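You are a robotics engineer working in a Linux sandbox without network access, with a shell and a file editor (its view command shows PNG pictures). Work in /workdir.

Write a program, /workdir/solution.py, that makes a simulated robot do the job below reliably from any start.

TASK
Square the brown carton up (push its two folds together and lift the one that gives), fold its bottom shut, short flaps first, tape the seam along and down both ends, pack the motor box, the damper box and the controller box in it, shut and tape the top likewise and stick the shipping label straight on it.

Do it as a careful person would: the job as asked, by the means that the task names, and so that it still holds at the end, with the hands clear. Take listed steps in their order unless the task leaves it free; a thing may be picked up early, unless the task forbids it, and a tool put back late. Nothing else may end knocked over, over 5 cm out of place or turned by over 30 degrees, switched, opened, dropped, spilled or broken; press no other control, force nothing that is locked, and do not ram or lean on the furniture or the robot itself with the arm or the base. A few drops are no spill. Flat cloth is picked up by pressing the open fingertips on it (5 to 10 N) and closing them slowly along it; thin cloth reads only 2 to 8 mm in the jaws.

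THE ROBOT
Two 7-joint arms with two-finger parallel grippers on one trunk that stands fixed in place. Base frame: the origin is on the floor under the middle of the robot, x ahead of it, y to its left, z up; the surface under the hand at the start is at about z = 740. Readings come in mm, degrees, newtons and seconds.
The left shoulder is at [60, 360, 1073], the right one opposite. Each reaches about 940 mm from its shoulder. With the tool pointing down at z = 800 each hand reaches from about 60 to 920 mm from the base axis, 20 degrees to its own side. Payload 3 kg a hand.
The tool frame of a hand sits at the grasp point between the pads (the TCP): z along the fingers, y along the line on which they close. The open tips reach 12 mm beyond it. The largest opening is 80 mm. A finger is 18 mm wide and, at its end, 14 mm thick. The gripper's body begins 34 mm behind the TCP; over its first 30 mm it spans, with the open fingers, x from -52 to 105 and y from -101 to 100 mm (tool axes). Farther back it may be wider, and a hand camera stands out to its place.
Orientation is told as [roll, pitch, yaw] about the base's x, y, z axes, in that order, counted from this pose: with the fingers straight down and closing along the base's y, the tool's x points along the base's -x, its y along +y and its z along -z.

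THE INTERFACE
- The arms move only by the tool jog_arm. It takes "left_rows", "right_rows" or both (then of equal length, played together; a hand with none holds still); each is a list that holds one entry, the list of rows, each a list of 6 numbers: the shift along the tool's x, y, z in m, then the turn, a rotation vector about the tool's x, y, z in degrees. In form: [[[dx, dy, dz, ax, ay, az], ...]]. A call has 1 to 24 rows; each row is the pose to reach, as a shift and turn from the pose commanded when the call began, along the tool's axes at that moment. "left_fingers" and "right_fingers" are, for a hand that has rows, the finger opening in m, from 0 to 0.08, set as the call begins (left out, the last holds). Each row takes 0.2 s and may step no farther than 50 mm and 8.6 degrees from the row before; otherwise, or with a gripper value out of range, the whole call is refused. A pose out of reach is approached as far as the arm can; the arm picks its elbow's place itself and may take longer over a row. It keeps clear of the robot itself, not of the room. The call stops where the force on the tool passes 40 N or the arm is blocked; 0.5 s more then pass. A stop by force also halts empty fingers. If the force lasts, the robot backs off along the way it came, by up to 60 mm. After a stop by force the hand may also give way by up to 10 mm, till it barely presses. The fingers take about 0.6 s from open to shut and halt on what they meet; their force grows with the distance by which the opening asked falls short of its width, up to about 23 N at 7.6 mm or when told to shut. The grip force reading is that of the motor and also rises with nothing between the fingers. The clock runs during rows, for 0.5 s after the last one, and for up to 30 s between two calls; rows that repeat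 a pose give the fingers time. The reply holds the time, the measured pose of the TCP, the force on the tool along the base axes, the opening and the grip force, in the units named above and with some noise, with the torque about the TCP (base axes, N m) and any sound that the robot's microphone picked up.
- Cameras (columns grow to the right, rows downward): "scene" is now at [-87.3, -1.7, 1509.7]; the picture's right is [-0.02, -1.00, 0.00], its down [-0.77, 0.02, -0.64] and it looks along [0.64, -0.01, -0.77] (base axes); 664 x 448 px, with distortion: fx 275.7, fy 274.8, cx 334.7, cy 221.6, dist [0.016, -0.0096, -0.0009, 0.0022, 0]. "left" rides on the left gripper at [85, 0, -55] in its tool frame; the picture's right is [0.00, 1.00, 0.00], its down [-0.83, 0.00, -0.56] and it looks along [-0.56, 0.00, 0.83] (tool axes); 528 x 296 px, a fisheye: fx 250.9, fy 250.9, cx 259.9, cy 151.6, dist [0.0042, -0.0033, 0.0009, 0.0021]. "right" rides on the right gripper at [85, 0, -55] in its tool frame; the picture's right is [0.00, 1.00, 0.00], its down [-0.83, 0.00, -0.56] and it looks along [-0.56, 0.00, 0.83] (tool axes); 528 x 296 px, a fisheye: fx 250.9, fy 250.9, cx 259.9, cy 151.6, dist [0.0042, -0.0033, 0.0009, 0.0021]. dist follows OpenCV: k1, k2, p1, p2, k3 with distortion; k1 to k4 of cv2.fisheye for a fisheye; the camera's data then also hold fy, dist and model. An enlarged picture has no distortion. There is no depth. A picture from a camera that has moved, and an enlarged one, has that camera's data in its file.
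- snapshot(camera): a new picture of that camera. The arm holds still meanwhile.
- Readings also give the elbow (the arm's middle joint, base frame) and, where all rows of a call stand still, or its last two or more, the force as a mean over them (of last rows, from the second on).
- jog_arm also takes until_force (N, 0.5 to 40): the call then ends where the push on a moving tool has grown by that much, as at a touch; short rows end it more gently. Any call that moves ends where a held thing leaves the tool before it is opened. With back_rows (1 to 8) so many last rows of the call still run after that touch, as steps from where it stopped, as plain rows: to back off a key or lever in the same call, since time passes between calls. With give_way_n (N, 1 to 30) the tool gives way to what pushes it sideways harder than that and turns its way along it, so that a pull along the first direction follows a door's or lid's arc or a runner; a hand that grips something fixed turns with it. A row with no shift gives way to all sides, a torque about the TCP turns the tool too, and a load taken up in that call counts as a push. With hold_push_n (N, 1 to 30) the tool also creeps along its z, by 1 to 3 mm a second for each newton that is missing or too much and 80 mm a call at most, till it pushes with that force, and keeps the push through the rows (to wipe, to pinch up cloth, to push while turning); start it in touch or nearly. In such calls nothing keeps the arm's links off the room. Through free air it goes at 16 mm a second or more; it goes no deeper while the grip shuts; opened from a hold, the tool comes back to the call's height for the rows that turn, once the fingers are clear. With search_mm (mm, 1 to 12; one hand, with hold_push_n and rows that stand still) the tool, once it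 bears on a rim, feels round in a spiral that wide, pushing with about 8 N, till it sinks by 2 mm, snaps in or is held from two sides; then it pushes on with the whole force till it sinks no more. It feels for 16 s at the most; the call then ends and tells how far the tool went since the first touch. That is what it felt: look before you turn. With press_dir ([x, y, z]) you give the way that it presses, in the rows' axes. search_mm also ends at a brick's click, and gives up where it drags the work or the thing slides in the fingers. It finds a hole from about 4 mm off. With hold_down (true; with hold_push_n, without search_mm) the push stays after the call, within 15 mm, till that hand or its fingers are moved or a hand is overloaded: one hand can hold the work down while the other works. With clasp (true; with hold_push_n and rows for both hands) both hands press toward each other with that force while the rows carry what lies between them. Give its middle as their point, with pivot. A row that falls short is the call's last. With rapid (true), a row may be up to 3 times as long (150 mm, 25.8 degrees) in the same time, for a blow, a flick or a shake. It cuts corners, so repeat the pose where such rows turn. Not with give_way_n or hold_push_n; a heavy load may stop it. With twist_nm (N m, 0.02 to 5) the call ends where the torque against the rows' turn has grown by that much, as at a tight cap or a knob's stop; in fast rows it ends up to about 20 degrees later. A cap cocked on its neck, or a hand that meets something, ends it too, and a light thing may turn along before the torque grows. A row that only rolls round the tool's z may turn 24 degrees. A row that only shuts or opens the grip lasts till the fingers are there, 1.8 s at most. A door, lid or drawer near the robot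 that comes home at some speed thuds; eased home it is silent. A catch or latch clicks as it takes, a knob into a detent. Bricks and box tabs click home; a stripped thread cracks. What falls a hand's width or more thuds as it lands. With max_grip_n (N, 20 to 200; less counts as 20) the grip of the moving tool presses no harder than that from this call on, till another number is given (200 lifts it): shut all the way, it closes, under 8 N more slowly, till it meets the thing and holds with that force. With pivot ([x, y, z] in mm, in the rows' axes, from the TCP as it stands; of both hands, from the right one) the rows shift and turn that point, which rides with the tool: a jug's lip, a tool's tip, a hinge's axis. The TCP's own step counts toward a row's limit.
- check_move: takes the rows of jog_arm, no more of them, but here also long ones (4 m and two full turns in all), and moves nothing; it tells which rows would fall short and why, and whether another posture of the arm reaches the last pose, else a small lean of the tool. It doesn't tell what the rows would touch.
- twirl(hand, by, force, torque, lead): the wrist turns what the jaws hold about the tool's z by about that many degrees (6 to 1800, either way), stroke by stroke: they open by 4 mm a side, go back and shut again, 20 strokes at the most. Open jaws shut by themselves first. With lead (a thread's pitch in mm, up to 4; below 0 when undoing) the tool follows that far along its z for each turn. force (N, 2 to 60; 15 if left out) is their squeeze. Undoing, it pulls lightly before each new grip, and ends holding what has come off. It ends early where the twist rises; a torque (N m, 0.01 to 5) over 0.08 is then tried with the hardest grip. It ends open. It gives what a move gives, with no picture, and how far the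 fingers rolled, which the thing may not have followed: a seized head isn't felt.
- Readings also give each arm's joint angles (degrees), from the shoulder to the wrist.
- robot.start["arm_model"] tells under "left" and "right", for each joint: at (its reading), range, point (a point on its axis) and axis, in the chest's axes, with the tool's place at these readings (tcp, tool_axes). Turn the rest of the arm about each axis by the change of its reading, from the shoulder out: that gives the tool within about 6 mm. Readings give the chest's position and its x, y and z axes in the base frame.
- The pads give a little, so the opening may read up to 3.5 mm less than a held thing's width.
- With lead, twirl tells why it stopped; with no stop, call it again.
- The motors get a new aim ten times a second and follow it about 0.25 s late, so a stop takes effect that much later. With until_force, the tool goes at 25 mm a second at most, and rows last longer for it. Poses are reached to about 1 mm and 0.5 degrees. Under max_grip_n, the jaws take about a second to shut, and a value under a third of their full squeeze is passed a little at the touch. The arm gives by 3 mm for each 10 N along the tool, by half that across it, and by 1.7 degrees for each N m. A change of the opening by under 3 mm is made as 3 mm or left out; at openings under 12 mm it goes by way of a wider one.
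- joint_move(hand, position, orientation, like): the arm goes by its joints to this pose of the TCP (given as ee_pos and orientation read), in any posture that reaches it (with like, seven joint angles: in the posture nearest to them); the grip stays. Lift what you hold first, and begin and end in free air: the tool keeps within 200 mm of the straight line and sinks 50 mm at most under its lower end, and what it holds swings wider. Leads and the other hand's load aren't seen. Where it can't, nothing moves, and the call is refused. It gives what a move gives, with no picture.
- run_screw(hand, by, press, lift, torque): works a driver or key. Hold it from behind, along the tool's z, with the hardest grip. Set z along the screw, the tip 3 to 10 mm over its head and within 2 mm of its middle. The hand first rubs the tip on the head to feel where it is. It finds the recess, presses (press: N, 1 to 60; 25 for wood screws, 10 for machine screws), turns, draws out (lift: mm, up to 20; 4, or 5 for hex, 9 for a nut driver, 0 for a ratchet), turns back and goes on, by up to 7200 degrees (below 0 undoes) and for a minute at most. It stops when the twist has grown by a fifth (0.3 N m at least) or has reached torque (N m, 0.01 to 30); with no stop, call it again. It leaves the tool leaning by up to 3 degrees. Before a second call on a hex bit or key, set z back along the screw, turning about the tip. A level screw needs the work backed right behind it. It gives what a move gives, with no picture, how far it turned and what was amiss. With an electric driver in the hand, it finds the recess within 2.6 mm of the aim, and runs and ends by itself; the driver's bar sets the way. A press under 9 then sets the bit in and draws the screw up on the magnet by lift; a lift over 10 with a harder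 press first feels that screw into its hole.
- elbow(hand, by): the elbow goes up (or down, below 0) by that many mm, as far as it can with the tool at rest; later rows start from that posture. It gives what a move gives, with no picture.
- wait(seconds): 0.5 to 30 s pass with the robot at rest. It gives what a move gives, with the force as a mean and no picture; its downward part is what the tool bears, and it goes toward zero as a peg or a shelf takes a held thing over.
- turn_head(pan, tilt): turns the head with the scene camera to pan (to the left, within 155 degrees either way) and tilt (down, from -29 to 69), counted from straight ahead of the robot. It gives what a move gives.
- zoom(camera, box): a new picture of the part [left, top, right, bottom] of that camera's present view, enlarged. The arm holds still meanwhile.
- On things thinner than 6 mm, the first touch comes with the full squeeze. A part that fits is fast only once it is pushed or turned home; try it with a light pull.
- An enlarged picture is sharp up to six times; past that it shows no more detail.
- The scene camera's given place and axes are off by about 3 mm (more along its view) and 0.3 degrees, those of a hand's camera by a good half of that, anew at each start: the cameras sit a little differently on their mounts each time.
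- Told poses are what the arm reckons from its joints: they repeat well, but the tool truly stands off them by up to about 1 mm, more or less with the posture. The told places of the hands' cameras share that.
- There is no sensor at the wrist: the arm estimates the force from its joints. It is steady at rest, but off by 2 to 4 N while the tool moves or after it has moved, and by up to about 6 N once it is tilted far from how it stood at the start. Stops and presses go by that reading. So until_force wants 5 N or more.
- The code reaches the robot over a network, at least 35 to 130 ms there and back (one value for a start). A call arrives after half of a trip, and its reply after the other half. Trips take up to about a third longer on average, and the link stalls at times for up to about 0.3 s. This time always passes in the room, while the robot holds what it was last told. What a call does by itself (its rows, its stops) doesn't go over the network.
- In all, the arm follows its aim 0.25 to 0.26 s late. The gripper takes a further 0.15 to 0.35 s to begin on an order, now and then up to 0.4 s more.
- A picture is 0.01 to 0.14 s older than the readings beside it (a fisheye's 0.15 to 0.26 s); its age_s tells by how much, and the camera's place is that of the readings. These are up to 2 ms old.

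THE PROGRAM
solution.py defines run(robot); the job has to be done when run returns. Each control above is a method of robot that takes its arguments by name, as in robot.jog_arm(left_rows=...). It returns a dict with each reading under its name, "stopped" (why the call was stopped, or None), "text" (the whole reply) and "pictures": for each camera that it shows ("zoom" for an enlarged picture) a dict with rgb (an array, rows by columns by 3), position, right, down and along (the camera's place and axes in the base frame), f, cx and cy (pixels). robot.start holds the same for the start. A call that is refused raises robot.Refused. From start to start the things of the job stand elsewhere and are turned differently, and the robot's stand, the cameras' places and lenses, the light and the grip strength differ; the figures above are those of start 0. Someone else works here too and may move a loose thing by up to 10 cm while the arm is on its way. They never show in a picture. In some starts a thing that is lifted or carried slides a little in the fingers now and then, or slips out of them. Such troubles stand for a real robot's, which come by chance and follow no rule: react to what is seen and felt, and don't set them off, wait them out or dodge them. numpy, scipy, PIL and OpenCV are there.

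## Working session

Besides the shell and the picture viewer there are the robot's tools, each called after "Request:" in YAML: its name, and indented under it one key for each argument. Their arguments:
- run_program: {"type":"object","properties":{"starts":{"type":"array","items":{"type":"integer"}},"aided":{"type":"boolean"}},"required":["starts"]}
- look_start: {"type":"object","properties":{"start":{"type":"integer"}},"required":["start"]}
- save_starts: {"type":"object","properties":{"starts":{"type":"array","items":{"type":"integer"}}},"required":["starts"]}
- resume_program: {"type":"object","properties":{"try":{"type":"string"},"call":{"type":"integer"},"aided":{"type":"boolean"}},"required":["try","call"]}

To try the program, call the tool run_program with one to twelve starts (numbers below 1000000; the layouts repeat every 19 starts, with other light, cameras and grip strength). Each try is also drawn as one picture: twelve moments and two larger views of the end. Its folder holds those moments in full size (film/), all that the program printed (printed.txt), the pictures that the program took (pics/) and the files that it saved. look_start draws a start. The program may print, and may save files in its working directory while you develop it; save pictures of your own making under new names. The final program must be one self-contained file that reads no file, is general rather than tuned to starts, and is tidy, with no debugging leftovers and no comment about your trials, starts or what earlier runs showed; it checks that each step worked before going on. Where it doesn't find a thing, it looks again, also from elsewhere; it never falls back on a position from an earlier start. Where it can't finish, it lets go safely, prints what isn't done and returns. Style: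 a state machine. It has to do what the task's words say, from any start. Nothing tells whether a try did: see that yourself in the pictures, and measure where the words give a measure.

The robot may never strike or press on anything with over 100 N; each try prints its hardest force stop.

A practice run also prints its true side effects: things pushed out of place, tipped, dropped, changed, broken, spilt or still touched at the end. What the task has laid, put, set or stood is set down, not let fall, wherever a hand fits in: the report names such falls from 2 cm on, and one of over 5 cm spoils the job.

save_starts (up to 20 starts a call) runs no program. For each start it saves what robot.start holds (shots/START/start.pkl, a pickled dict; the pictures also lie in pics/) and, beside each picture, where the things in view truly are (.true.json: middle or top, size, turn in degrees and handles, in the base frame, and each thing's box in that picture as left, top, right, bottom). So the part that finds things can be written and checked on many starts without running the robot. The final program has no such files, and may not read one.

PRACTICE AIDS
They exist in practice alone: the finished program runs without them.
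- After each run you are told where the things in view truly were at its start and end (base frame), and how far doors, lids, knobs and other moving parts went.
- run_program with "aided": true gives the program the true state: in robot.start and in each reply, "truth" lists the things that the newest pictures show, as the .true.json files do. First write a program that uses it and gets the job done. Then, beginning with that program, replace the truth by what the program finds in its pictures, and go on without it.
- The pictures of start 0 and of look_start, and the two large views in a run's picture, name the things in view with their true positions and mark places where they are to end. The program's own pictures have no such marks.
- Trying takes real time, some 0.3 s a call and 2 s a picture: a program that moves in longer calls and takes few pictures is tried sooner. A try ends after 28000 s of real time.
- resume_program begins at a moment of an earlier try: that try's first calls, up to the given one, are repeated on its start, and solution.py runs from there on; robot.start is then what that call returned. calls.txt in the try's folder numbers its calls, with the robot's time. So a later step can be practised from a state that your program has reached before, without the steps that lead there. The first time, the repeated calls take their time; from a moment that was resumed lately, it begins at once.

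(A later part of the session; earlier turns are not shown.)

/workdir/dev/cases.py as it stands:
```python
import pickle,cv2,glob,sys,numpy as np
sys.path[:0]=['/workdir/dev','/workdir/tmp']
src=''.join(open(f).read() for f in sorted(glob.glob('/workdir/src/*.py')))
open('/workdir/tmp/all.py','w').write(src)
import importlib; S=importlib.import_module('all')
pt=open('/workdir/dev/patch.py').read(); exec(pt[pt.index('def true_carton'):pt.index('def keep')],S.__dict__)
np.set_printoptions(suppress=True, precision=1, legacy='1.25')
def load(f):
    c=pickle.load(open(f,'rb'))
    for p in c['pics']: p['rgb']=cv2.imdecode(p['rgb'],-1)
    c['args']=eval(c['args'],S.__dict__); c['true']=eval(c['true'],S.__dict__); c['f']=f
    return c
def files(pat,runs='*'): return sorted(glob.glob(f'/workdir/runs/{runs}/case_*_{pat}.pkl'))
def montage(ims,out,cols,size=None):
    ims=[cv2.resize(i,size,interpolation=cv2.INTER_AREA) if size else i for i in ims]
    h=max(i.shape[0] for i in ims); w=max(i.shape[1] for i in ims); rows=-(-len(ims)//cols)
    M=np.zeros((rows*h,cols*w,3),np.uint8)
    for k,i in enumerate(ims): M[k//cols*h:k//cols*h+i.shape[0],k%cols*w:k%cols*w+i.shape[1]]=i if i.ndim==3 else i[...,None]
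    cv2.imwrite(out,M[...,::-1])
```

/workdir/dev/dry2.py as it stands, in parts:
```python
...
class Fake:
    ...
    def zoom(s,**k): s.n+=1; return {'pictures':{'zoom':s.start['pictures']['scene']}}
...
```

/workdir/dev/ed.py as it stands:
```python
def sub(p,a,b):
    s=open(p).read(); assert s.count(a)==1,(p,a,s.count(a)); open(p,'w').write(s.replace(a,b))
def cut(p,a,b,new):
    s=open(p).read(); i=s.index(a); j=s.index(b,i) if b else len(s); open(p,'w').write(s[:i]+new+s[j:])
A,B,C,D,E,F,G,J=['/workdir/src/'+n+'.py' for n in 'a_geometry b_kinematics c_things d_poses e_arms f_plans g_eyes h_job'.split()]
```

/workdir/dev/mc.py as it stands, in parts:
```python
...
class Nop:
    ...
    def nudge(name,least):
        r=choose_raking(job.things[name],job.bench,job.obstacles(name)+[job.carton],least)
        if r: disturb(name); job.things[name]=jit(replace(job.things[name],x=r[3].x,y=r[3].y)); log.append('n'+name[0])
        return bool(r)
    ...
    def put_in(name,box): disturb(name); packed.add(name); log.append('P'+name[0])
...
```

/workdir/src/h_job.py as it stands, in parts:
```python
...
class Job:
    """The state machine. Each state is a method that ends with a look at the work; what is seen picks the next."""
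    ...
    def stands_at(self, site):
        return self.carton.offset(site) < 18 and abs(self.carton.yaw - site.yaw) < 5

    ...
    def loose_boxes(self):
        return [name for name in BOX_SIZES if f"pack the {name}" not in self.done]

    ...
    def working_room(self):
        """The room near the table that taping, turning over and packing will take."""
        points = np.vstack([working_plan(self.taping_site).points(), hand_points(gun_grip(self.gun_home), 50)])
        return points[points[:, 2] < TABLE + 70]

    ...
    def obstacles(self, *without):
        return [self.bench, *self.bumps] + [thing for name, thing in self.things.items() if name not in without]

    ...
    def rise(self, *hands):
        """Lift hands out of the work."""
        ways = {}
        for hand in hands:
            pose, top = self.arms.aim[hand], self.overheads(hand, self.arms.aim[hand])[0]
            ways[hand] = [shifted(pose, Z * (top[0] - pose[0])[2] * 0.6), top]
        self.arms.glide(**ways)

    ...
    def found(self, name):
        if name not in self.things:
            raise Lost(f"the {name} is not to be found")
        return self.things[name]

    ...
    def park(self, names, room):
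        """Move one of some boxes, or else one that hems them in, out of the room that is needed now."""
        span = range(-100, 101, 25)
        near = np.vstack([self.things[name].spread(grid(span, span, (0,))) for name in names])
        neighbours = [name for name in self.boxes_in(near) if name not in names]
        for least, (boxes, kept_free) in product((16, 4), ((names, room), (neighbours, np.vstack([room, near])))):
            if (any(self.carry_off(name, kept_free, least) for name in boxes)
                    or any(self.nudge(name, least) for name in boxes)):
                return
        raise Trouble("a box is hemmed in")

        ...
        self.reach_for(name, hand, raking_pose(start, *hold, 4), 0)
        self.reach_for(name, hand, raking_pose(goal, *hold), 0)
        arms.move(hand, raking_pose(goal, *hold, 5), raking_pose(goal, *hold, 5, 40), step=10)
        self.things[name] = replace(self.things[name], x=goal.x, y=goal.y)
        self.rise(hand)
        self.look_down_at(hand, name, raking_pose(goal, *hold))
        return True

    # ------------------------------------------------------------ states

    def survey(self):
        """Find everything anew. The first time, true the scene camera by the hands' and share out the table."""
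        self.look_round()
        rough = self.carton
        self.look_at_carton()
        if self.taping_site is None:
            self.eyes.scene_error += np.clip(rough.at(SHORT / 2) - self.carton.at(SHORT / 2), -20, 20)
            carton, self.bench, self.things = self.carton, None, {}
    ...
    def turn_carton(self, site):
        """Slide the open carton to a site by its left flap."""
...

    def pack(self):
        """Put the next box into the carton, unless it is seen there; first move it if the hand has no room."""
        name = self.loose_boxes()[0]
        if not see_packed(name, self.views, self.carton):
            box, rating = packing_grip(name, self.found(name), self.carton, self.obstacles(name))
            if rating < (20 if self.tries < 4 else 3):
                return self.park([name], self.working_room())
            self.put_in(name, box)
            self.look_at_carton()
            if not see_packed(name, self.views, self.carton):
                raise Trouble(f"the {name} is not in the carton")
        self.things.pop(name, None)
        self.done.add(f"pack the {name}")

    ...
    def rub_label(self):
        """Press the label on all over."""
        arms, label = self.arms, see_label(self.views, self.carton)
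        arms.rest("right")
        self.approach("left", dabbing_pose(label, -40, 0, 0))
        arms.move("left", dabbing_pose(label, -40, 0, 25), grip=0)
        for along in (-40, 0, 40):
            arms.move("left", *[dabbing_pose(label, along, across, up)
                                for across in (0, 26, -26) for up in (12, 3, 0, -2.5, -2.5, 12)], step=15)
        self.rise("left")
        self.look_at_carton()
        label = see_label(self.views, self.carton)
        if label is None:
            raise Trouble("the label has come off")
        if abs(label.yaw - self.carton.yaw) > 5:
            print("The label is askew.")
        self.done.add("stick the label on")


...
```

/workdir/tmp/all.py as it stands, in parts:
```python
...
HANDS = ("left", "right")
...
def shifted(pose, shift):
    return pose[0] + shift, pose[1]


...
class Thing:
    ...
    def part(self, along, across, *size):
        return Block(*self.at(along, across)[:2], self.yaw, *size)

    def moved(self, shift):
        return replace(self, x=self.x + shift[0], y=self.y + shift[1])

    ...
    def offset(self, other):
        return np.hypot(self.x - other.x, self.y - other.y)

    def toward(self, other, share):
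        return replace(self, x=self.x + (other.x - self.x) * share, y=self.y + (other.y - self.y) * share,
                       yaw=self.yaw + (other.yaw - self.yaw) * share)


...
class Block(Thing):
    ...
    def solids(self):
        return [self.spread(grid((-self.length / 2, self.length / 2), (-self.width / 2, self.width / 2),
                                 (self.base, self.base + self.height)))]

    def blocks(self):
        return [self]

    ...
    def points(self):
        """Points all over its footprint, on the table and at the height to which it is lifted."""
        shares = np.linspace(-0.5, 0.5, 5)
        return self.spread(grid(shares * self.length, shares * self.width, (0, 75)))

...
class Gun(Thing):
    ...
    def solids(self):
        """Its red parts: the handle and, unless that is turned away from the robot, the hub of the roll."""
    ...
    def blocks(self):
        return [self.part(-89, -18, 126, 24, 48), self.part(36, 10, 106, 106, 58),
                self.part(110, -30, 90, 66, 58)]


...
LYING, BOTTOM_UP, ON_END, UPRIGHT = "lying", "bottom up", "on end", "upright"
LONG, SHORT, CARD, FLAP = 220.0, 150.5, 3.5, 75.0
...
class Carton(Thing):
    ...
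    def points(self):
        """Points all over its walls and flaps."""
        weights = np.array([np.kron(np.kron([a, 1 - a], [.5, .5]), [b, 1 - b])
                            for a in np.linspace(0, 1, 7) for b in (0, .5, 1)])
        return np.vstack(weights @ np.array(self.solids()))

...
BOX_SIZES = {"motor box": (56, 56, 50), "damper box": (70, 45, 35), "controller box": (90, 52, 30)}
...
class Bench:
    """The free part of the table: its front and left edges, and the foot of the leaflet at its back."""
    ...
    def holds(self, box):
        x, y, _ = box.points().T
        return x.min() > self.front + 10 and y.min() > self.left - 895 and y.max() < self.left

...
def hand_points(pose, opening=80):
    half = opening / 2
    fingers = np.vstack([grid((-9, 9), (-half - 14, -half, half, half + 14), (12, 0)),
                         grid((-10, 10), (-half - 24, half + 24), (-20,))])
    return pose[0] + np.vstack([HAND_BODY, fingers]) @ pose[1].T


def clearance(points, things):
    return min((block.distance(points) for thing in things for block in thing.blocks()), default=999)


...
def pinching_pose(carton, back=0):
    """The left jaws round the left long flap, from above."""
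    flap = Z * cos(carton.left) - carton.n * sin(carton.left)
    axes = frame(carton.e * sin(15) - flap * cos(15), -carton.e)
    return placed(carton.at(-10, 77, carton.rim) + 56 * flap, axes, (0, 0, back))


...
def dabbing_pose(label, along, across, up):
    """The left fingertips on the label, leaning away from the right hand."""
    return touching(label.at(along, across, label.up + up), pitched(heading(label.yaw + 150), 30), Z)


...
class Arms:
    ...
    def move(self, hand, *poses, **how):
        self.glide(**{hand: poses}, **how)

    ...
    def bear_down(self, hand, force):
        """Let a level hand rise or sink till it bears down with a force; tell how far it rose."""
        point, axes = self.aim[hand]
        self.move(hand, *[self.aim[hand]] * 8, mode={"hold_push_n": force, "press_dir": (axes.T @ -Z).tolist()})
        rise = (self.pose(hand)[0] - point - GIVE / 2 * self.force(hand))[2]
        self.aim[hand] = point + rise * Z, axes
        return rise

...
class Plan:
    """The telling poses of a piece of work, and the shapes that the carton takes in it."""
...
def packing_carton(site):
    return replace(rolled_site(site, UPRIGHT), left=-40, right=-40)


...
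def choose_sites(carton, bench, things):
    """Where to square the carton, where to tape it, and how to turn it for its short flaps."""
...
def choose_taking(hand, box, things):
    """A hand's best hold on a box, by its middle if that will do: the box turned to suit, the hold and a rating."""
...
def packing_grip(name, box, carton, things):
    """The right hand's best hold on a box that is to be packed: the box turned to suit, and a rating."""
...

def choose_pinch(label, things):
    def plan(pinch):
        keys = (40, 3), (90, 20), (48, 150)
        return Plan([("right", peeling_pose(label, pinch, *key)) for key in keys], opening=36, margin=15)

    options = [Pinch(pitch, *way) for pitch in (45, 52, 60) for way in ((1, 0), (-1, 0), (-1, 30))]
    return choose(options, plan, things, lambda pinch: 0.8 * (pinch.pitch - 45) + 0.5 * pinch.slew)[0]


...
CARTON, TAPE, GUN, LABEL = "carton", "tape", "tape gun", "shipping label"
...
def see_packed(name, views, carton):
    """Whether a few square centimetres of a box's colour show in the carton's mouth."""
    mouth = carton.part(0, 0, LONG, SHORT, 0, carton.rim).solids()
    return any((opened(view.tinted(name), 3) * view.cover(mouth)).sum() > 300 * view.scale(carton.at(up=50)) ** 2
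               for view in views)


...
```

View /workdir/tmp/proof1.png

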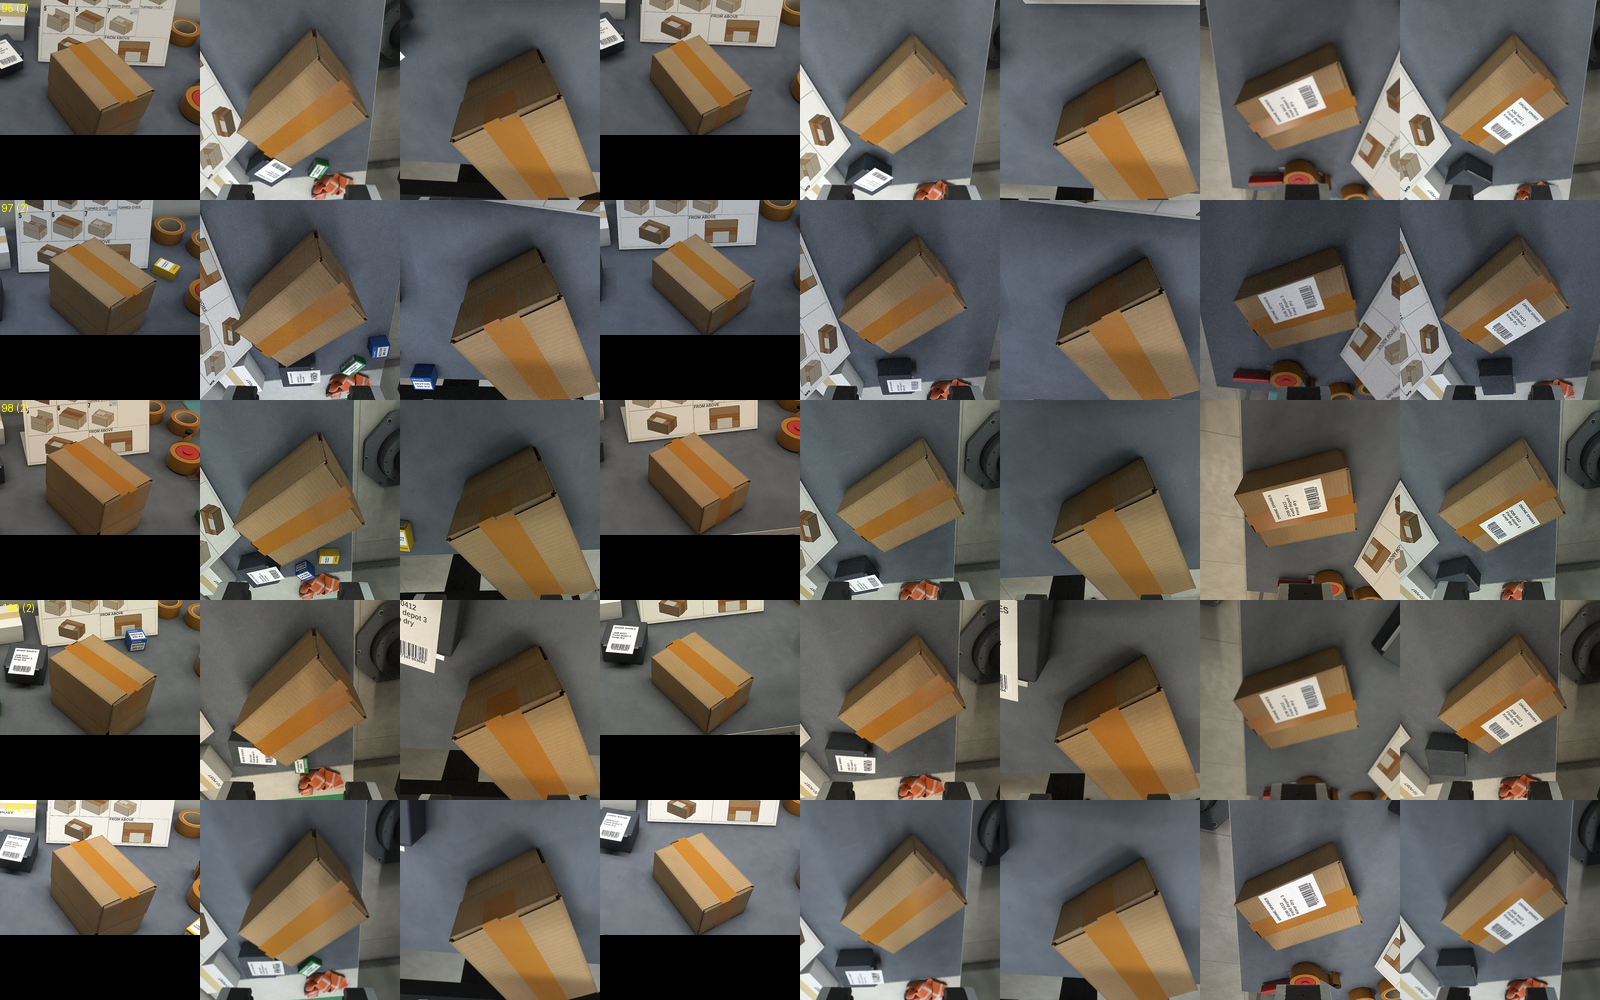

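View /workdir/tmp/proof.png

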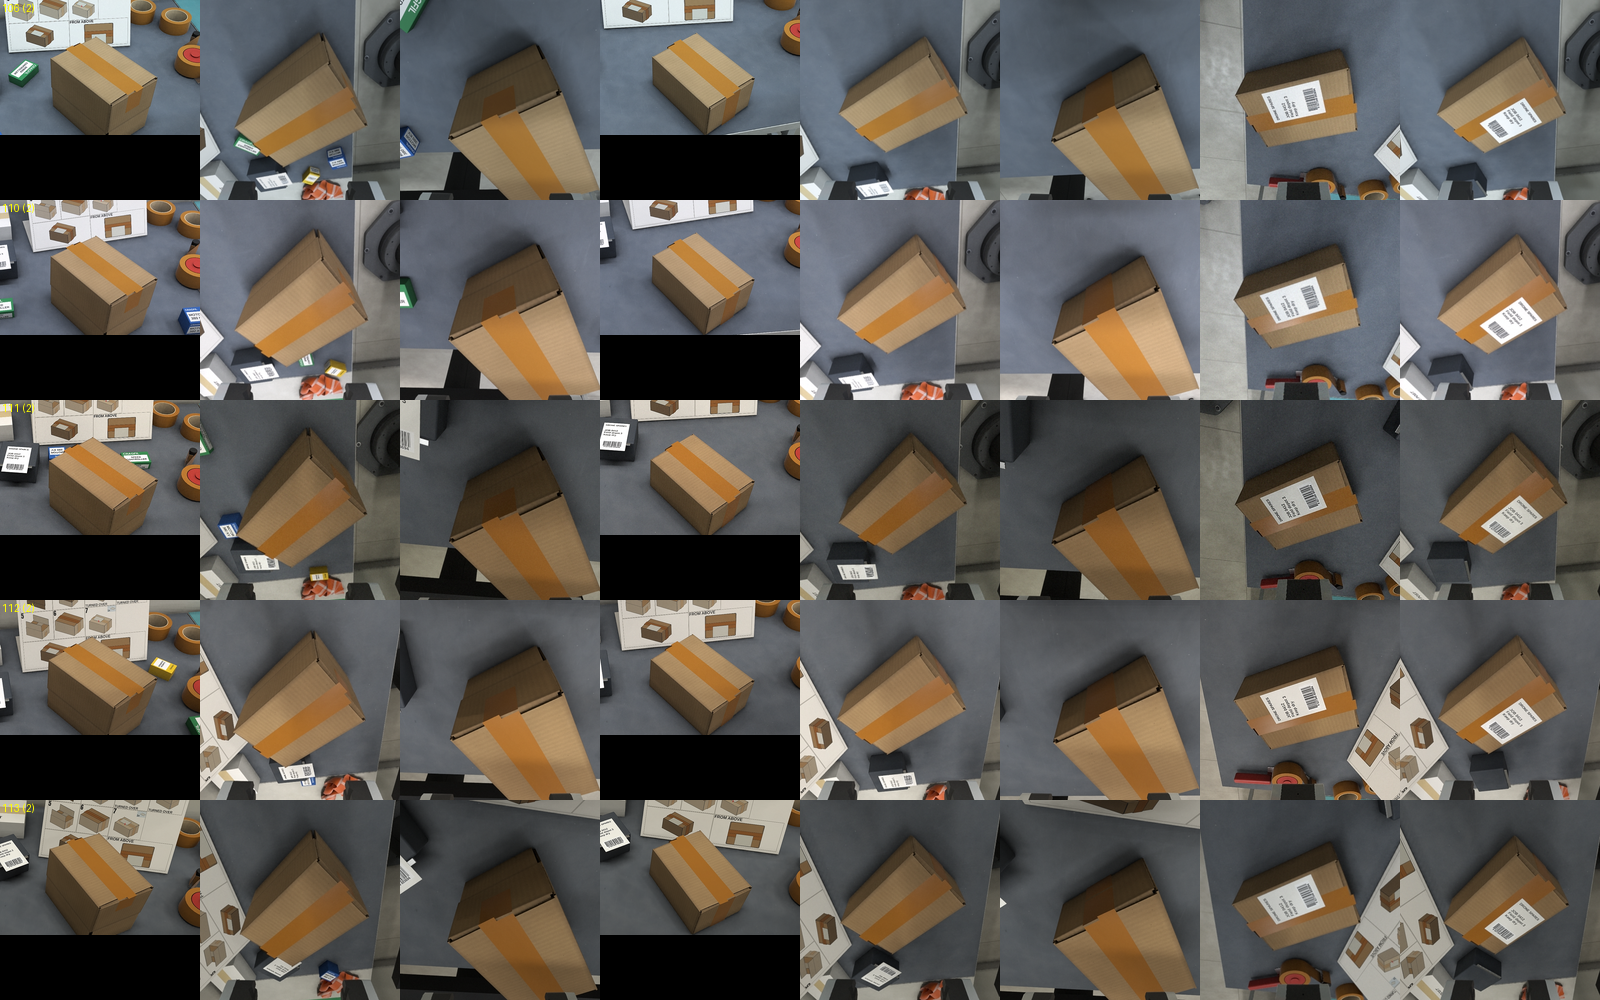

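```bash
cd /workdir && cp solution.py dev/final_098.py && rm -rf dev/src_098 && cp -r src dev/src_098 && head -14 runs/098_start106/calls.txt; cat dev/mc.py; ls tmp/mc_*.pkl; grep "FAIL\|Error" tmp/mc0.txt tmp/mc1.txt; grep -c . tmp/mc0.txt tmp/mc1.txt
```

```text
1 3.0 s joint_move
2 5.4 s joint_move
3 5.4 s zoom
4 10.8 s joint_move
5 14.4 s joint_move
6 14.4 s zoom
7 14.5 s zoom
8 17.2 s joint_move
9 21.0 s joint_move
10 21.0 s zoom
11 26.4 s joint_move
12 29.2 s joint_move
13 29.2 s zoom
14 29.3 s zoom
"""Monte Carlo of the box logistics:  python dev/mc.py seed reps [layouts]"""
import warnings; warnings.simplefilter('ignore')
import sys,time,pickle,os; sys.path.insert(0,'/workdir/dev')
import cases; S=cases.S; from all import *
seed,reps=int(sys.argv[1]),int(sys.argv[2]); LAY=eval(open('/workdir/tmp/layouts.txt').read(),S.__dict__)
class Nop:
    def __getattr__(s,n): return lambda *a,**k:None
def sim(n,seed):
    rng=np.random.default_rng([n,seed]); D=LAY[n]; log=[]
    jit=lambda t:replace(t.moved(rng.normal(0,2.5,2)),yaw=t.yaw+rng.normal(0,1.5))
    job=Job.__new__(Job); b=D['bench']
    job.__dict__.update(arms=Nop(),bench=replace(b,front=b.front+rng.normal(0,2),left=b.left+rng.normal(0,3)),carton=jit(D['carton']),outcome=None,things={k:jit(t) for k,t in D['things'].items()},bumps=[],views=[],tries=0,jammed=False,gun_away=False,done=set())
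    job.gun_home=job.things[GUN]; job.squaring_site,job.folding_site,job.taping_site=choose_sites(job.carton,job.bench,job.obstacles(*BOX_SIZES))
    hit=[rng.integers(0,6) if seed%4 else -1]
    def disturb(name):
        hit[0]-=1
        if hit[0]!=-1: return
        for _ in range(50):
            t=job.things[name].moved(heading(rng.uniform(0,360))*rng.uniform(50,100)); t=replace(t,yaw=t.yaw+rng.uniform(-25,25))
            if job.bench.holds(t) and clearance(t.points(),job.obstacles(name)+[job.carton])>8: job.things[name]=t; log.append('!'+name[0]); raise Moved('moved')
    def carry(name,hand,box,hold,spot): disturb(name); job.things[name]=jit(spot).toward(spot,.5); log.append('c'+name[0]+hand[0])
    def nudge(name,least):
        r=choose_raking(job.things[name],job.bench,job.obstacles(name)+[job.carton],least)
        if r: disturb(name); job.things[name]=jit(replace(job.things[name],x=r[3].x,y=r[3].y)); log.append('n'+name[0])
        return bool(r)
    packed=set()
    def put_in(name,box): disturb(name); packed.add(name); log.append('P'+name[0])
    job.carry,job.nudge,job.put_in,job.look_at_carton=carry,nudge,put_in,lambda:None
    S.see_packed=lambda nm,*a:nm in packed
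    visits=Counter()
    while job.loose_boxes():
        st=job.next_state().__name__; c=job.carton; visits[st,len(job.done)]+=1; job.tries=visits[st,len(job.done)]
        if job.tries>TRIES: log.append('FAIL '+st); pickle.dump({k:v for k,v in job.__dict__.items() if not callable(v) and k!='arms'},open(f'/workdir/tmp/mc_{n}_{seed}.pkl','wb')); break
        if st in('clear_table','pack'):
            try: getattr(job,st)()
            except Moved: pass
            except Trouble:
                log.append('HEM')
                if st=='clear_table' or job.tries>4: visits[st,len(job.done)]=99
            continue
        if st=='tape': job.done.add('tape the bottom')
        job.carton={'slide_carton':lambda:job.squaring_site,'square':lambda:replace(c,shear=87),'stand_carton':lambda:job.folding_site,'fold_short_flaps':lambda:replace(c,near=86,far=86),
          'turn_for_long_flaps':lambda:c.toward(job.taping_site,1),'fold_long_flaps':lambda:replace(c,left=50,right=50),'tape':lambda:replace(c,left=90,right=90),'roll_over':lambda:rolled_site(job.taping_site,UPRIGHT),'spread_flaps':lambda:replace(c,left=-40,right=-40)}[st]()
        if st in('square','stand_carton','roll_over','slide_carton'): log.append(st[:2].upper())
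    return log
if __name__=='__main__':
  for r in range(reps):
    for n in [int(a) for a in sys.argv[3:]] or range(19):
        t=time.time(); L=sim(n,seed+r); print(n,seed+r,' '.join(L),f'{time.time()-t:.0f}s',flush=True)
tmp/mc_14_102.pkl
tmp/mc_15_2.pkl
tmp/mc_16_2.pkl
tmp/mc_17_2.pkl
tmp/mc0.txt:15 2 cmr cdr ccl SL SQ ST RO Pm Pd !c HEM HEM HEM HEM FAIL pack 35s
tmp/mc0.txt:16 2 cmr ccr SL SQ ST RO !m nm nm HEM FAIL clear_table 33s
tmp/mc0.txt:17 2 !m cdr ccr SL SQ ST RO HEM HEM HEM HEM HEM FAIL pack 36s
tmp/mc1.txt:14 102 cmr !c SL SQ ST RO Pm Pd HEM HEM HEM HEM HEM FAIL pack 49s
tmp/mc0.txt:57
tmp/mc1.txt:56
```

```bash
cd /workdir && pkill -f dev/mc.py; ls dev tmp/*.py; grep -l "ImageDraw" dev/*.py tmp/*.py; cat dev/cases.py | head -40
```

```text
tmp/all.py
tmp/col.py
tmp/dab.py
tmp/e1.py
tmp/e2.py
tmp/e3.py
tmp/f2.py
tmp/fa.py
tmp/far.py
tmp/fb.py
tmp/fc.py
tmp/fd.py
tmp/grid.py
tmp/hem.py
tmp/k1.py
tmp/k2.py
tmp/lab.py
tmp/lab2.py
tmp/last.py
tmp/lay.py
tmp/lay2.py
tmp/lays.py
tmp/maps.py
tmp/mm.py
tmp/mont.py
tmp/ortho.py
tmp/pic.py
tmp/q.py
tmp/q1.py
tmp/q2.py
tmp/q3.py
tmp/q4.py
tmp/site.py
tmp/sites.py
tmp/t1.py
tmp/t2.py
tmp/tilt.py
tmp/top.py
tmp/tv.py
tmp/v1.py
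tmp/v2.py
tmp/v3.py
tmp/v4.py
tmp/x1.py

dev:
build.py
cases.py
dry.py
dry2.py
dryall.sh
ed.py
final_098.py
ik.py
kin.py
lib0.py
log.py
mc.py
parkmap.py
patch.py
proof.py
sites.py
src_098
t.py
tp.py
v_scene.py
x_collect.py
x_drag.py
x_gun.py
x_hold.py
x_lab.py
x_sf.py
x_sq.py
x_tape.py
x_tape2.py
x_tape3.py
x_tape4.py
x_tape5.py
dev/proof.py
tmp/mm.py
tmp/mont.py
import pickle,cv2,glob,sys,numpy as np
sys.path[:0]=['/workdir/dev','/workdir/tmp']
src=''.join(open(f).read() for f in sorted(glob.glob('/workdir/src/*.py')))
open('/workdir/tmp/all.py','w').write(src)
import importlib; S=importlib.import_module('all')
pt=open('/workdir/dev/patch.py').read(); exec(pt[pt.index('def true_carton'):pt.index('def keep')],S.__dict__)
np.set_printoptions(suppress=True, precision=1, legacy='1.25')
def load(f):
    c=pickle.load(open(f,'rb'))
    for p in c['pics']: p['rgb']=cv2.imdecode(p['rgb'],-1)
    c['args']=eval(c['args'],S.__dict__); c['true']=eval(c['true'],S.__dict__); c['f']=f
    return c
def files(pat,runs='*'): return sorted(glob.glob(f'/workdir/runs/{runs}/case_*_{pat}.pkl'))
def montage(ims,out,cols,size=None):
    ims=[cv2.resize(i,size,interpolation=cv2.INTER_AREA) if size else i for i in ims]
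    h=max(i.shape[0] for i in ims); w=max(i.shape[1] for i in ims); rows=-(-len(ims)//cols)
    M=np.zeros((rows*h,cols*w,3),np.uint8)
    for k,i in enumerate(ims): M[k//cols*h:k//cols*h+i.shape[0],k%cols*w:k%cols*w+i.shape[1]]=i if i.ndim==3 else i[...,None]
    cv2.imwrite(out,M[...,::-1])
```

```bash
cd /workdir && cat > dev/mcshow.py <<'E'
import warnings; warnings.simplefilter('ignore')
import sys,pickle,glob; sys.path.insert(0,'/workdir/dev')
import cases; S=cases.S; from all import *
def draw(job,extra=()):
    K=0.5; im=np.full((330,600,3),255,np.uint8); b=job.bench
    P=lambda p:np.round(np.c_[(b.left+150-p[:,1])*K,(b.front+620-p[:,0])*K]).astype(np.int32)
    cv2.polylines(im,[P(np.array([[b.front,b.left],[b.front,b.left-910],[b.front+620,b.left-910],[b.front+620,b.left]]))],True,(0,0,0))
    def box(t,col,w=1):
        for k in t.blocks(): cv2.polylines(im,[cv2.convexHull(P(k.solids()[0]))],True,col,w)
    for p in P(job.working_room()): cv2.circle(im,tuple(p.tolist()),1,(200,200,255))
    box(b,(150,150,150)); box(job.carton,(150,90,20),2)
    for n,t in job.things.items(): box(t,{'m':(0,0,255),'d':(220,180,0),'c':(0,160,0),'t':(255,0,0),'s':(0,0,0)}[n[0]],2)
    for t in extra: box(t,(255,0,255))
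    return im
if __name__=='__main__':
    ims=[]
    for f in sys.argv[1:]:
        job=Job.__new__(Job); job.__dict__.update(pickle.load(open(f,'rb'))); ims.append(draw(job)); print(f,job.carton)
        for n in job.loose_boxes():
            th=job.obstacles(n)+[job.carton]
            print('  ',n,job.things[n],'pack',round(packing_grip(n,job.things[n],job.carton,job.obstacles(n))[1]),[(h,round(choose_taking(h,job.things[n],th)[2])) for h in HANDS])
    cases.montage(ims,'/workdir/tmp/m.png',2)
E
python dev/mcshow.py tmp/mc_*.pkl | sed 's/np.float64//g; s/\(\.[0-9]\)[0-9]*/\1/g'
```

```text
tmp/mc_14_102.pkl Carton(x=632.1, y=-260, yaw=8, stance='upright', shear=90, left=-40, right=-40, near=0, far=0, sealed=False)
   controller box Block(x=769.4, y=-42.1, yaw=142.0, length=90, width=52, height=30, base=0) pack -100 [('left', -88), ('right', -41)]
tmp/mc_15_2.pkl Carton(x=583.2, y=-200, yaw=8, stance='upright', shear=90, left=-40, right=-40, near=0, far=0, sealed=False)
   controller box Block(x=639.3, y=15.7, yaw=-10.9, length=90, width=52, height=30, base=0) pack -57 [('left', -10), ('right', -25)]
tmp/mc_16_2.pkl Carton(x=532.7, y=-180, yaw=8, stance='upright', shear=90, left=-40, right=-40, near=0, far=0, sealed=False)
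   motor box Block(x=680.4, y=-77.6, yaw=-91.3, length=56, width=56, height=50, base=0) pack -80 [('left', -21), ('right', -21)]
   damper box Block(x=530.0, y=217.1, yaw=-0.5, length=70, width=45, height=35, base=0) pack 12 [('left', 35), ('right', 39)]
   controller box Block(x=575.4, y=122.5, yaw=179.3, length=90, width=52, height=30, base=0) pack 40 [('left', 40), ('right', 40)]
tmp/mc_17_2.pkl Carton(x=539.1, y=-280, yaw=8, stance='upright', shear=90, left=-40, right=-40, near=0, far=0, sealed=False)
   motor box Block(x=698.6, y=-111.5, yaw=53.3, length=56, width=56, height=50, base=0) pack -3 [('left', -3), ('right', -3)]
   damper box Block(x=421.3, y=106.0, yaw=-90.6, length=70, width=45, height=35, base=0) pack 40 [('left', 40), ('right', 40)]
   controller box Block(x=676.0, y=-494.2, yaw=-134.3, length=90, width=52, height=30, base=0) pack 27 [('left', -100), ('right', 40)]
```

View /workdir/tmp/m.png

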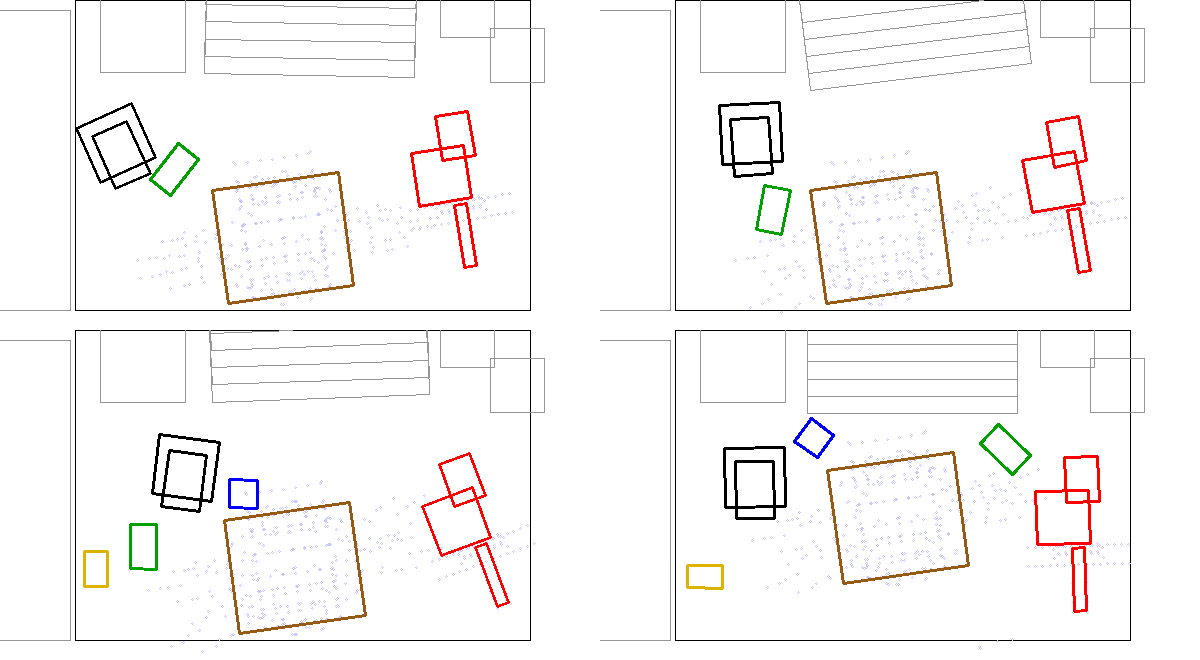

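```bash
cd /workdir && python - <<'E'
import warnings; warnings.simplefilter('ignore')
import sys; sys.path.insert(0,'dev')
import cases; S=cases.S; from all import *
LAY=eval(open('tmp/layouts.txt').read(),S.__dict__)
for n in range(19):
    D=LAY[n]; b=D['bench']; r=lambda t:f'{t.x-b.front:4.0f},{t.y-b.left:4.0f},{t.yaw:4.0f}'
    print(f'{n:2d} {b.front:3.0f} {b.left:3.0f} | lf',r(b.leaflet),'| C',r(D['carton']),'| G',r(D['things'][GUN]),'| L',r(D['things'][LABEL]),'|',' '.join(r(D['things'][k])[:9] for k in BOX_SIZES))
E
cat dev/dry.py | head -90; cat dev/dryall.sh
```

```text
 0 342 312 | lf  421,-473,   5 | C  241,-371,-103 | G  218,-769,  12 | L  346,-156, 218 |   94,-246   87,-149  193, -66
 1 341 300 | lf  365,-452,  -6 | C   95,-410, -87 | G  257,-773,   1 | L  338,-155, 196 |  147,-245  100,-133  217,-121
 2 288 203 | lf  463,-438,  -4 | C  138,-397, -91 | G  234,-775,   4 | L  309,-106, 175 |  107,-224  257,-232  125, -59
 3 441 159 | lf  388,-482,   2 | C  152,-428, -89 | G  276,-789,   1 | L  319,-125, 190 |  183, -64   87,-128  138,-227
 4 388 316 | lf  485,-465,   0 | C  195,-401, -70 | G  269,-734,  11 | L  366,-182, 185 |  170,-225   80, -61  183, -76
 5 388 164 | lf  461,-482,   1 | C  220,-423, -85 | G  218,-806,  15 | L  311,-191, 165 |   99,-209   90,-114  194, -61
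 6 483 163 | lf  472,-475,   0 | C  276,-391, -91 | G  230,-782,  -8 | L  343,-175, 175 |  118,-181  103, -83  218,-171
 7 335 355 | lf  442,-434,   0 | C  177,-398, -84 | G  266,-733,   2 | L  303,-179, 185 |  216,-219   88, -43  100,-196
 8 485 208 | lf  387,-465,  -1 | C  227,-423,-107 | G  265,-830,   4 | L  348,-128, 150 |   59,-212  110, -60  220, -73
 9 385 308 | lf  468,-452,   5 | C  251,-398, -77 | G  211,-760,  31 | L  322,-153, 174 |  121,-242   67, -86  215,-142
10 337 213 | lf  474,-420,   1 | C  275,-442, -75 | G  223,-831,   1 | L  279,-172, 182 |  139,-212   52, -60  148, -96
11 427 204 | lf  460,-460,  -7 | C  159,-479, -95 | G  241,-830,   0 | L  297,-136, 186 |   63,-168  176, -64  146,-271
12 330 204 | lf  465,-442,   0 | C  262,-418,-141 | G  253,-789, -15 | L  326,-130, 215 |   55,-365   90,-113  209,-101
13 441 154 | lf  464,-480,   0 | C  279,-399,-137 | G  218,-799,   0 | L  307,-155, 180 |   49,-193   50, -99  172,-146
14 485 160 | lf  472,-472,  -1 | C  104,-464, -75 | G  235,-752,  10 | L  310, -98, 205 |   85,-195  128, -84  234,-235
15 438 212 | lf  467,-492,   7 | C  289,-365, -93 | G  222,-777,  10 | L  332,-153, 185 |   69,-234   69, -58  175,-150
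16 391 259 | lf  481,-492,   2 | C  138,-370, -83 | G  204,-782,  20 | L  317,-218, 170 |   88,-162  138, -43  190,-180
17 290 165 | lf  457,-473,   0 | C  179,-398, -90 | G  215,-787,   2 | L  303,-154, 180 |  350,-289   95, -93  172,-232
18 281 306 | lf  412,-475,  -2 | C  238,-375, -86 | G  224,-776,  24 | L  332,-177, 216 |   47,-212   77,-108  192,-175
import sys,pickle,importlib.util,numpy as np
sys.path.insert(0,'/workdir/dev')
from lib0 import rpy2R,R2rpy,Rot,R0
import ik
def box(x,y,z,n=3): return [(a,b,c) for a in np.linspace(*x,2) for b in np.linspace(*y,n) for c in np.linspace(*z,2)]
HAND=np.array(box((-20,20),(-101,101),(-34,-70),9)+box((-30,30),(-90,90),(-70,-100),7)+box((-52,-30),(-13,13),(-45,-85),2)+[(x,y,z) for y in(-14,14) for x,z in((75,-58),(95,-45),(110,-65),(88,-80))]+[(48*np.cos(a),48*np.sin(a),z) for a in np.arange(0,6.28,.785) for z in(-110,-160,-210,-260)])
class Fake:
    class Refused(Exception): pass
    def __init__(s,start,left=None,right=None):
        s.start=pickle.load(open(f'/workdir/shots/{start}/start.pkl','rb')); s.n=0; s.q={}
        s.P={h:(np.array(s.start[h+'_ee_pos']),rpy2R(s.start[h+'_orientation'])) for h in('left','right')}; s.w={'left':80,'right':80}
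    def rd(s):
        r={'clock':0,'stopped':None,'text':'clock','truth':[],'pictures':s.start['pictures']}
        for h,(p,R) in s.P.items():
            r.update({h+'_ee_pos':list(p),h+'_orientation':list(R2rpy(R)),h+'_wrist_force':[0,0,0],h+'_moment':[0,0,0],h+'_grip_width':s.w[h],h+'_joint angles':[0]*7,h+'_elbow':[0]*3})
        return r
    def jog_arm(s,**k):
        s.n+=1
        import traceback; ln=[f.lineno for f in traceback.extract_stack() if f.filename.endswith('t.py')]
        QS={}
        for h in('left','right'):
            if h+'_rows' not in k: QS[h]=[ik.best(h,*s.P[h])[1]]*24
            else:
                p,R=s.P[h]; ms=[];zs=[]
                for r in k[h+'_rows'][0]:
                    q=p+R@np.array(r[:3])*1000; Q=R@Rot.from_rotvec(np.radians(r[3:])).as_matrix()
                    ms.append(ik.best(h,q,Q)); zs.append((HAND@Q.T+q)[:,2].min())
                QS[h]=[m[1] for m in ms]
                s.P[h]=(q,Q); i=int(np.argmin([m[0] for m in ms]))
                qq=[s.q.get(h)]+QS[h]; s.q[h]=QS[h][-1]
                jj=[(int(np.abs(np.array(a)-c)[3:].max()),k,a,c) for k,(a,c) in enumerate(zip(qq,qq[1:])) if a and c]
                if jj and max(jj)[0]>35: print(f'DRY line {ln} {h} JUMP',max(jj))
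                q6=[(a[5],k) for k,a in enumerate(QS[h]) if a]
                if q6 and min(q6)[0]<22: print(f'DRY line {ln} {h} q6',min(q6))
                if ms[i][0]<18 or min(zs)<765: print(f'DRY line {ln} {h} margin {ms[i][0]:.0f} row {i+1}/{len(ms)} {ms[i][1]} sw {ms[i][2]} zmin {min(zs):.0f}')
        G=[(ik.gap(a,c),i) for i,(a,c) in enumerate(zip(QS['left'],QS['right'])) if a and c]
        if G and min(G)[0][0]<105: print(f'DRY line {ln} gap',min(G))
        return s.rd()
    def joint_move(s,hand,position,orientation,like=None):
        s.P[hand]=(np.array(position),rpy2R(orientation)); s.q[hand]=None; return s.rd()
    def snapshot(s,**k): return s.rd()
    def wait(s,**k): return s.rd()
    def zoom(s,**k): return {'pictures':{'zoom':s.start['pictures']['scene']}}
if __name__=='__main__':
    g={}; exec(compile(open('/workdir/dev/lib0.py').read(),'lib0','exec'),g)
    for k in('st','FF','J','sz','hand_zoom'): g[k]=lambda *a,**k:{'truth':[]}
    g['Bot'].show=g['Bot'].snap=lambda *a,**k:None
    exec(compile(open('/workdir/dev/t.py').read(),'t.py','exec'),g); g['run'](Fake(int(sys.argv[1])))
export OMP_NUM_THREADS=1; cd /workdir; python dev/dry2.py >/dev/null
(timeout 560 python dev/dry2.py 0 1 2 3 4 5 6 7 8 9 > tmp/d0.txt 2>&1 & sleep 2; timeout 560 python dev/dry2.py 10 11 12 13 14 15 16 17 18 > tmp/d1.txt 2>&1; wait); cat tmp/d0.txt tmp/d1.txt | grep -v "right clear -[12] tape gun\|ratings\|calls" | sed 's/B(//g; s/== start \([0-9]*\).*/== \1/; s/array//g' | cut -c1-200 > tmp/d.txt
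```

```bash
cd /workdir && sed -n 14,30p runs/098_start106/calls.txt | tr '\n' ';'; ls runs/098_start106/pics | grep png | head -14 | tr '\n' ' '; python - <<'E'
import warnings; warnings.simplefilter('ignore')
import sys,glob,json; sys.path.insert(0,'dev')
import cases; S=cases.S; from all import *
for f in sorted(glob.glob('runs/098_start106/pics/*zoom.json'))[:9]:
    j=json.load(open(f)); print(f[-14:],np.round(j['position']))
off=[]
for f in glob.glob('runs/09[45]*/states.txt'):
    for l in open(f):
        d=eval(l.split(' ',1)[1],S.__dict__)
        if d['state']=='pack':
            s=packing_carton(d['taping_site']); off.append((d['carton'].offset(s),d['carton'].yaw-s.yaw,d['carton'].left))
off=np.array(off); print(len(off),np.percentile(off,[0,10,50,90,100],axis=0))
E
grep -h "REFUSED" runs/09[3-7]*/moves.txt | cut -c1-260 | sort | uniq -c | sort -rn | head
```

```text
14 29.3 s zoom;15 33.2 s joint_move;16 34.9 s joint_move;17 34.9 s zoom;18 53.1 s joint_move;19 54.2 s jog_arm;20 54.3 s zoom;21 56.0 s jog_arm;22 58.2 s jog_arm;23 59.9 s jog_arm;24 63.9 s jog_arm;25 65.2 s jog_arm;26 66.8 s jog_arm;27 67.9 s jog_arm;28 69.9 s jog_arm;29 72.8 s joint_move;30 75.5 s joint_move;000_left.png 000_right.png 000_scene.png 004_zoom.png 008_zoom.png 009_zoom.png 014_zoom.png 018_zoom.png 019_zoom.png 023_zoom.png 027_zoom.png 042_zoom.png 043_zoom.png 069_zoom.png /004_zoom.json [ -88.  -16. 1512.]
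/008_zoom.json [ 552. -117. 1115.]
/009_zoom.json [ 550. -591. 1115.]
/014_zoom.json [ -88.  -16. 1512.]
/018_zoom.json [ 551. -114. 1114.]
/019_zoom.json [ 550. -586. 1115.]
/023_zoom.json [ -88.  -16. 1512.]
/027_zoom.json [658. -98. 965.]
/042_zoom.json [ 550. -114. 1114.]
34 [[  0.8  -1.3 -40.5]
 [  1.1  -1.1 -40.4]
 [  1.9  -0.6 -38.5]
 [  6.8   0.  -37.5]
 [  7.6   0.8 -37. ]]
      1 486 joint_move lay_label:1942 approach:1343 REFUSED it found no way there; nothing moved
      1 484 joint_move lay_label:1941 REFUSED it found no way there; nothing moved
      1 480 joint_move lay_label:1941 REFUSED it found no way there; nothing moved
      1 153 joint_move fold_long_flaps:1740 approach:1343 REFUSED it found no way there; nothing moved
```

```bash
cd /workdir && python - <<'E'
import sys; sys.path.insert(0,'dev')
from ed import *
sub(J,'''        for along in (-40, 0, 40):
            arms.move("left", *[dabbing_pose(label, along, across, up)
                                for across in (0, 26, -26) for up in (12, 3, 0, -2.5, -2.5, 12)], step=15)
        self.rise("left")
''','''        for place in product((-40, 0, 40), (0, 26, -26)):
            arms.move("left", shifted(arms.aim["left"], 12 * Z), *[dabbing_pose(label, *place, up) for up in (12, 2)],
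                      step=15)
            arms.bear_down("left", 12)
        self.rise("left")
''')
sub(E,'''"""Let a level hand rise or sink till it bears down with a force; tell how far it rose."""''','''"""Let a hand rise or sink till it bears down with a force; tell how far it rose."""''')
sub(F,'''def choose_pinch(label, things):''','''def choose_aside(carton, box, bench, things):
    """The nearest place to which the open carton can be slid so that a hand gets at a box; or None."""
    shifts = range(-120, 121, 30)
    places = [replace(carton.moved(shift), yaw=yaw) for shift in product(shifts, shifts) for yaw in (-60, -25, 8)]
    for place in sorted(places, key=lambda place: place.offset(carton) + abs(place.yaw - carton.yaw)):
        way = [carton.toward(place, share) for share in (0, 0.33, 0.67, 1)]
        sliding = Plan([("left", pinching_pose(step, back)) for step in way for back in (0, 50)], way[1:], 44, 15)
        if (bench.holds(place.part(0, 0, LONG - 60, SHORT - 60, 0)) and sliding.rating(things + [box], 16) > 16
                and any(choose_taking(hand, box, things + [place])[2] > 24 for hand in HANDS)):
            return place
    return None


def choose_pinch(label, things):''')
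sub(J,'''                    or any(self.nudge(name, least) for name in boxes)):''','''                    or any(self.nudge(name, least) for name in boxes)
                    or any(self.slide_aside(name) for name in boxes)):''')
sub(J,'''    # ------------------------------------------------------------ states
''','''    def slide_aside(self, name):
        """Slide the carton away from a box that it hems in, if it has a flap to take it by."""
        carton = self.carton
        if carton.stance not in (BOTTOM_UP, UPRIGHT) or carton.left > 10:
            return False
        place = choose_aside(carton, self.things[name], self.bench, self.obstacles(name))
        if place is None or place.offset(carton) + abs(place.yaw - carton.yaw) < 20:
            return False
        self.turn_carton(place)
        return True

    # ------------------------------------------------------------ states
''')
cut(J,'''    def pack(self):''','''            self.put_in(name, box)''','''    def pack(self):
        """Put the next box into the carton, unless it is seen there; first move it if the hand has no room."""
        name, site = self.loose_boxes()[0], packing_carton(self.taping_site)
        if not see_packed(name, self.views, self.carton):
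            carton = self.carton if self.stands_at(site) else site
            box, rating = packing_grip(name, self.found(name), carton, self.obstacles(name))
            if rating < (20 if self.tries < 4 else 3):
                return self.park([name], self.working_room())
            if carton is site:
                return self.turn_carton(site)
''')
# Monte Carlo: mixed layouts and the carton's slides
M='/workdir/dev/mc.py'
sub(M,"rng=np.random.default_rng([n,seed]); D=LAY[n]; log=[]","rng=np.random.default_rng([n,seed]); D=LAY[n] if n<19 else mixed(np.random.default_rng(n)); log=[]")
sub(M,"def sim(n,seed):",'''def mixed(rng):
    while True:
        pick=lambda:LAY[rng.integers(19)]
        f,l=pick()['bench'].front,pick()['bench'].left
        def take(get,s=12,a=4):
            D=pick(); b=D['bench']; t=get(D).moved(np.array([f-b.front,l-b.left])+rng.normal(0,s,2)); return replace(t,yaw=t.yaw+rng.normal(0,a))
        bench=Bench(f,l,take(lambda D:D['bench'].leaflet,6,1))
        for _ in range(60):
            carton=take(lambda D:D['carton']); things={k:take(lambda D:D['things'][k],8,3) for k in (GUN,LABEL)}
            pts=lambda t:np.vstack([k.points() for k in t.blocks()])
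            if clearance(carton.points(),[bench,*things.values()])<25 or carton.points()[:,0].min()<f-45: continue
            if any(clearance(pts(t),[bench.leaflet.part(100,0,200,420,54)])<20 for t in things.values()): continue
            for k in BOX_SIZES:
                for _ in range(80):
                    t=replace(take(lambda D:D['things'][k],20),yaw=rng.uniform(-180,180))
                    if bench.holds(t) and clearance(t.points()[::2],[bench,carton,*things.values()])>18: things[k]=t; break
            if len(things)==5: return dict(bench=bench,carton=carton,things=things)
def sim(n,seed):''')
sub(M,"job.gun_home=job.things[GUN]; job.squaring_site,job.folding_site,job.taping_site=choose_sites(job.carton,job.bench,job.obstacles(*BOX_SIZES))","""job.gun_home=job.things[GUN]
    def fail(what): log.append('FAIL '+what); pickle.dump({k:v for k,v in job.__dict__.items() if not callable(v) and k!='arms'},open(f'/workdir/tmp/mc_{n}_{seed}.pkl','wb')); return log
    try: job.squaring_site,job.folding_site,job.taping_site=choose_sites(job.carton,job.bench,job.obstacles(*BOX_SIZES))
    except Trouble: return fail('sites')
    def slide(site):
        way=[job.carton.toward(site,s) for s in(.25,.5,.75,1)]; c=clearance(np.vstack([w.points() for w in way]+[hand_points(pinching_pose(w),20) for w in way]),job.obstacles())
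        job.carton=way[-1]; log.append('slide'+('' if c>3 else f'(HIT {c:.0f})'))
    job.turn_carton=slide""")
sub(M,"log.append('FAIL '+st); pickle.dump({k:v for k,v in job.__dict__.items() if not callable(v) and k!='arms'},open(f'/workdir/tmp/mc_{n}_{seed}.pkl','wb')); break","return fail(st)")
sub(M,"        if st=='tape': job.done.add('tape the bottom')","""        if st=='tape': job.done.add('tape the bottom')
        if st=='turn_for_short_flaps': slide(job.folding_site); continue""")
E
export OMP_NUM_THREADS=1; rm tmp/mc_*.pkl; (timeout 500 python dev/mc.py 2 1 15 16 17 & sleep 3; timeout 500 python dev/mc.py 102 1 14; wait)
```

```text
15 2 cmr cdr ccl SL SQ ST RO Pm Pd !c slide ccr slide Pc 15s
16 2 cmr ccr SL SQ ST RO !m nm slide cmr slide Pm cdr Pd Pc 25s
17 2 !m cdr ccr SL SQ ST RO slide cmr slide Pm Pd Pc 32s
14 102 cmr !c SL SQ ST RO Pm Pd HEM HEM HEM HEM HEM FAIL pack 98s
```

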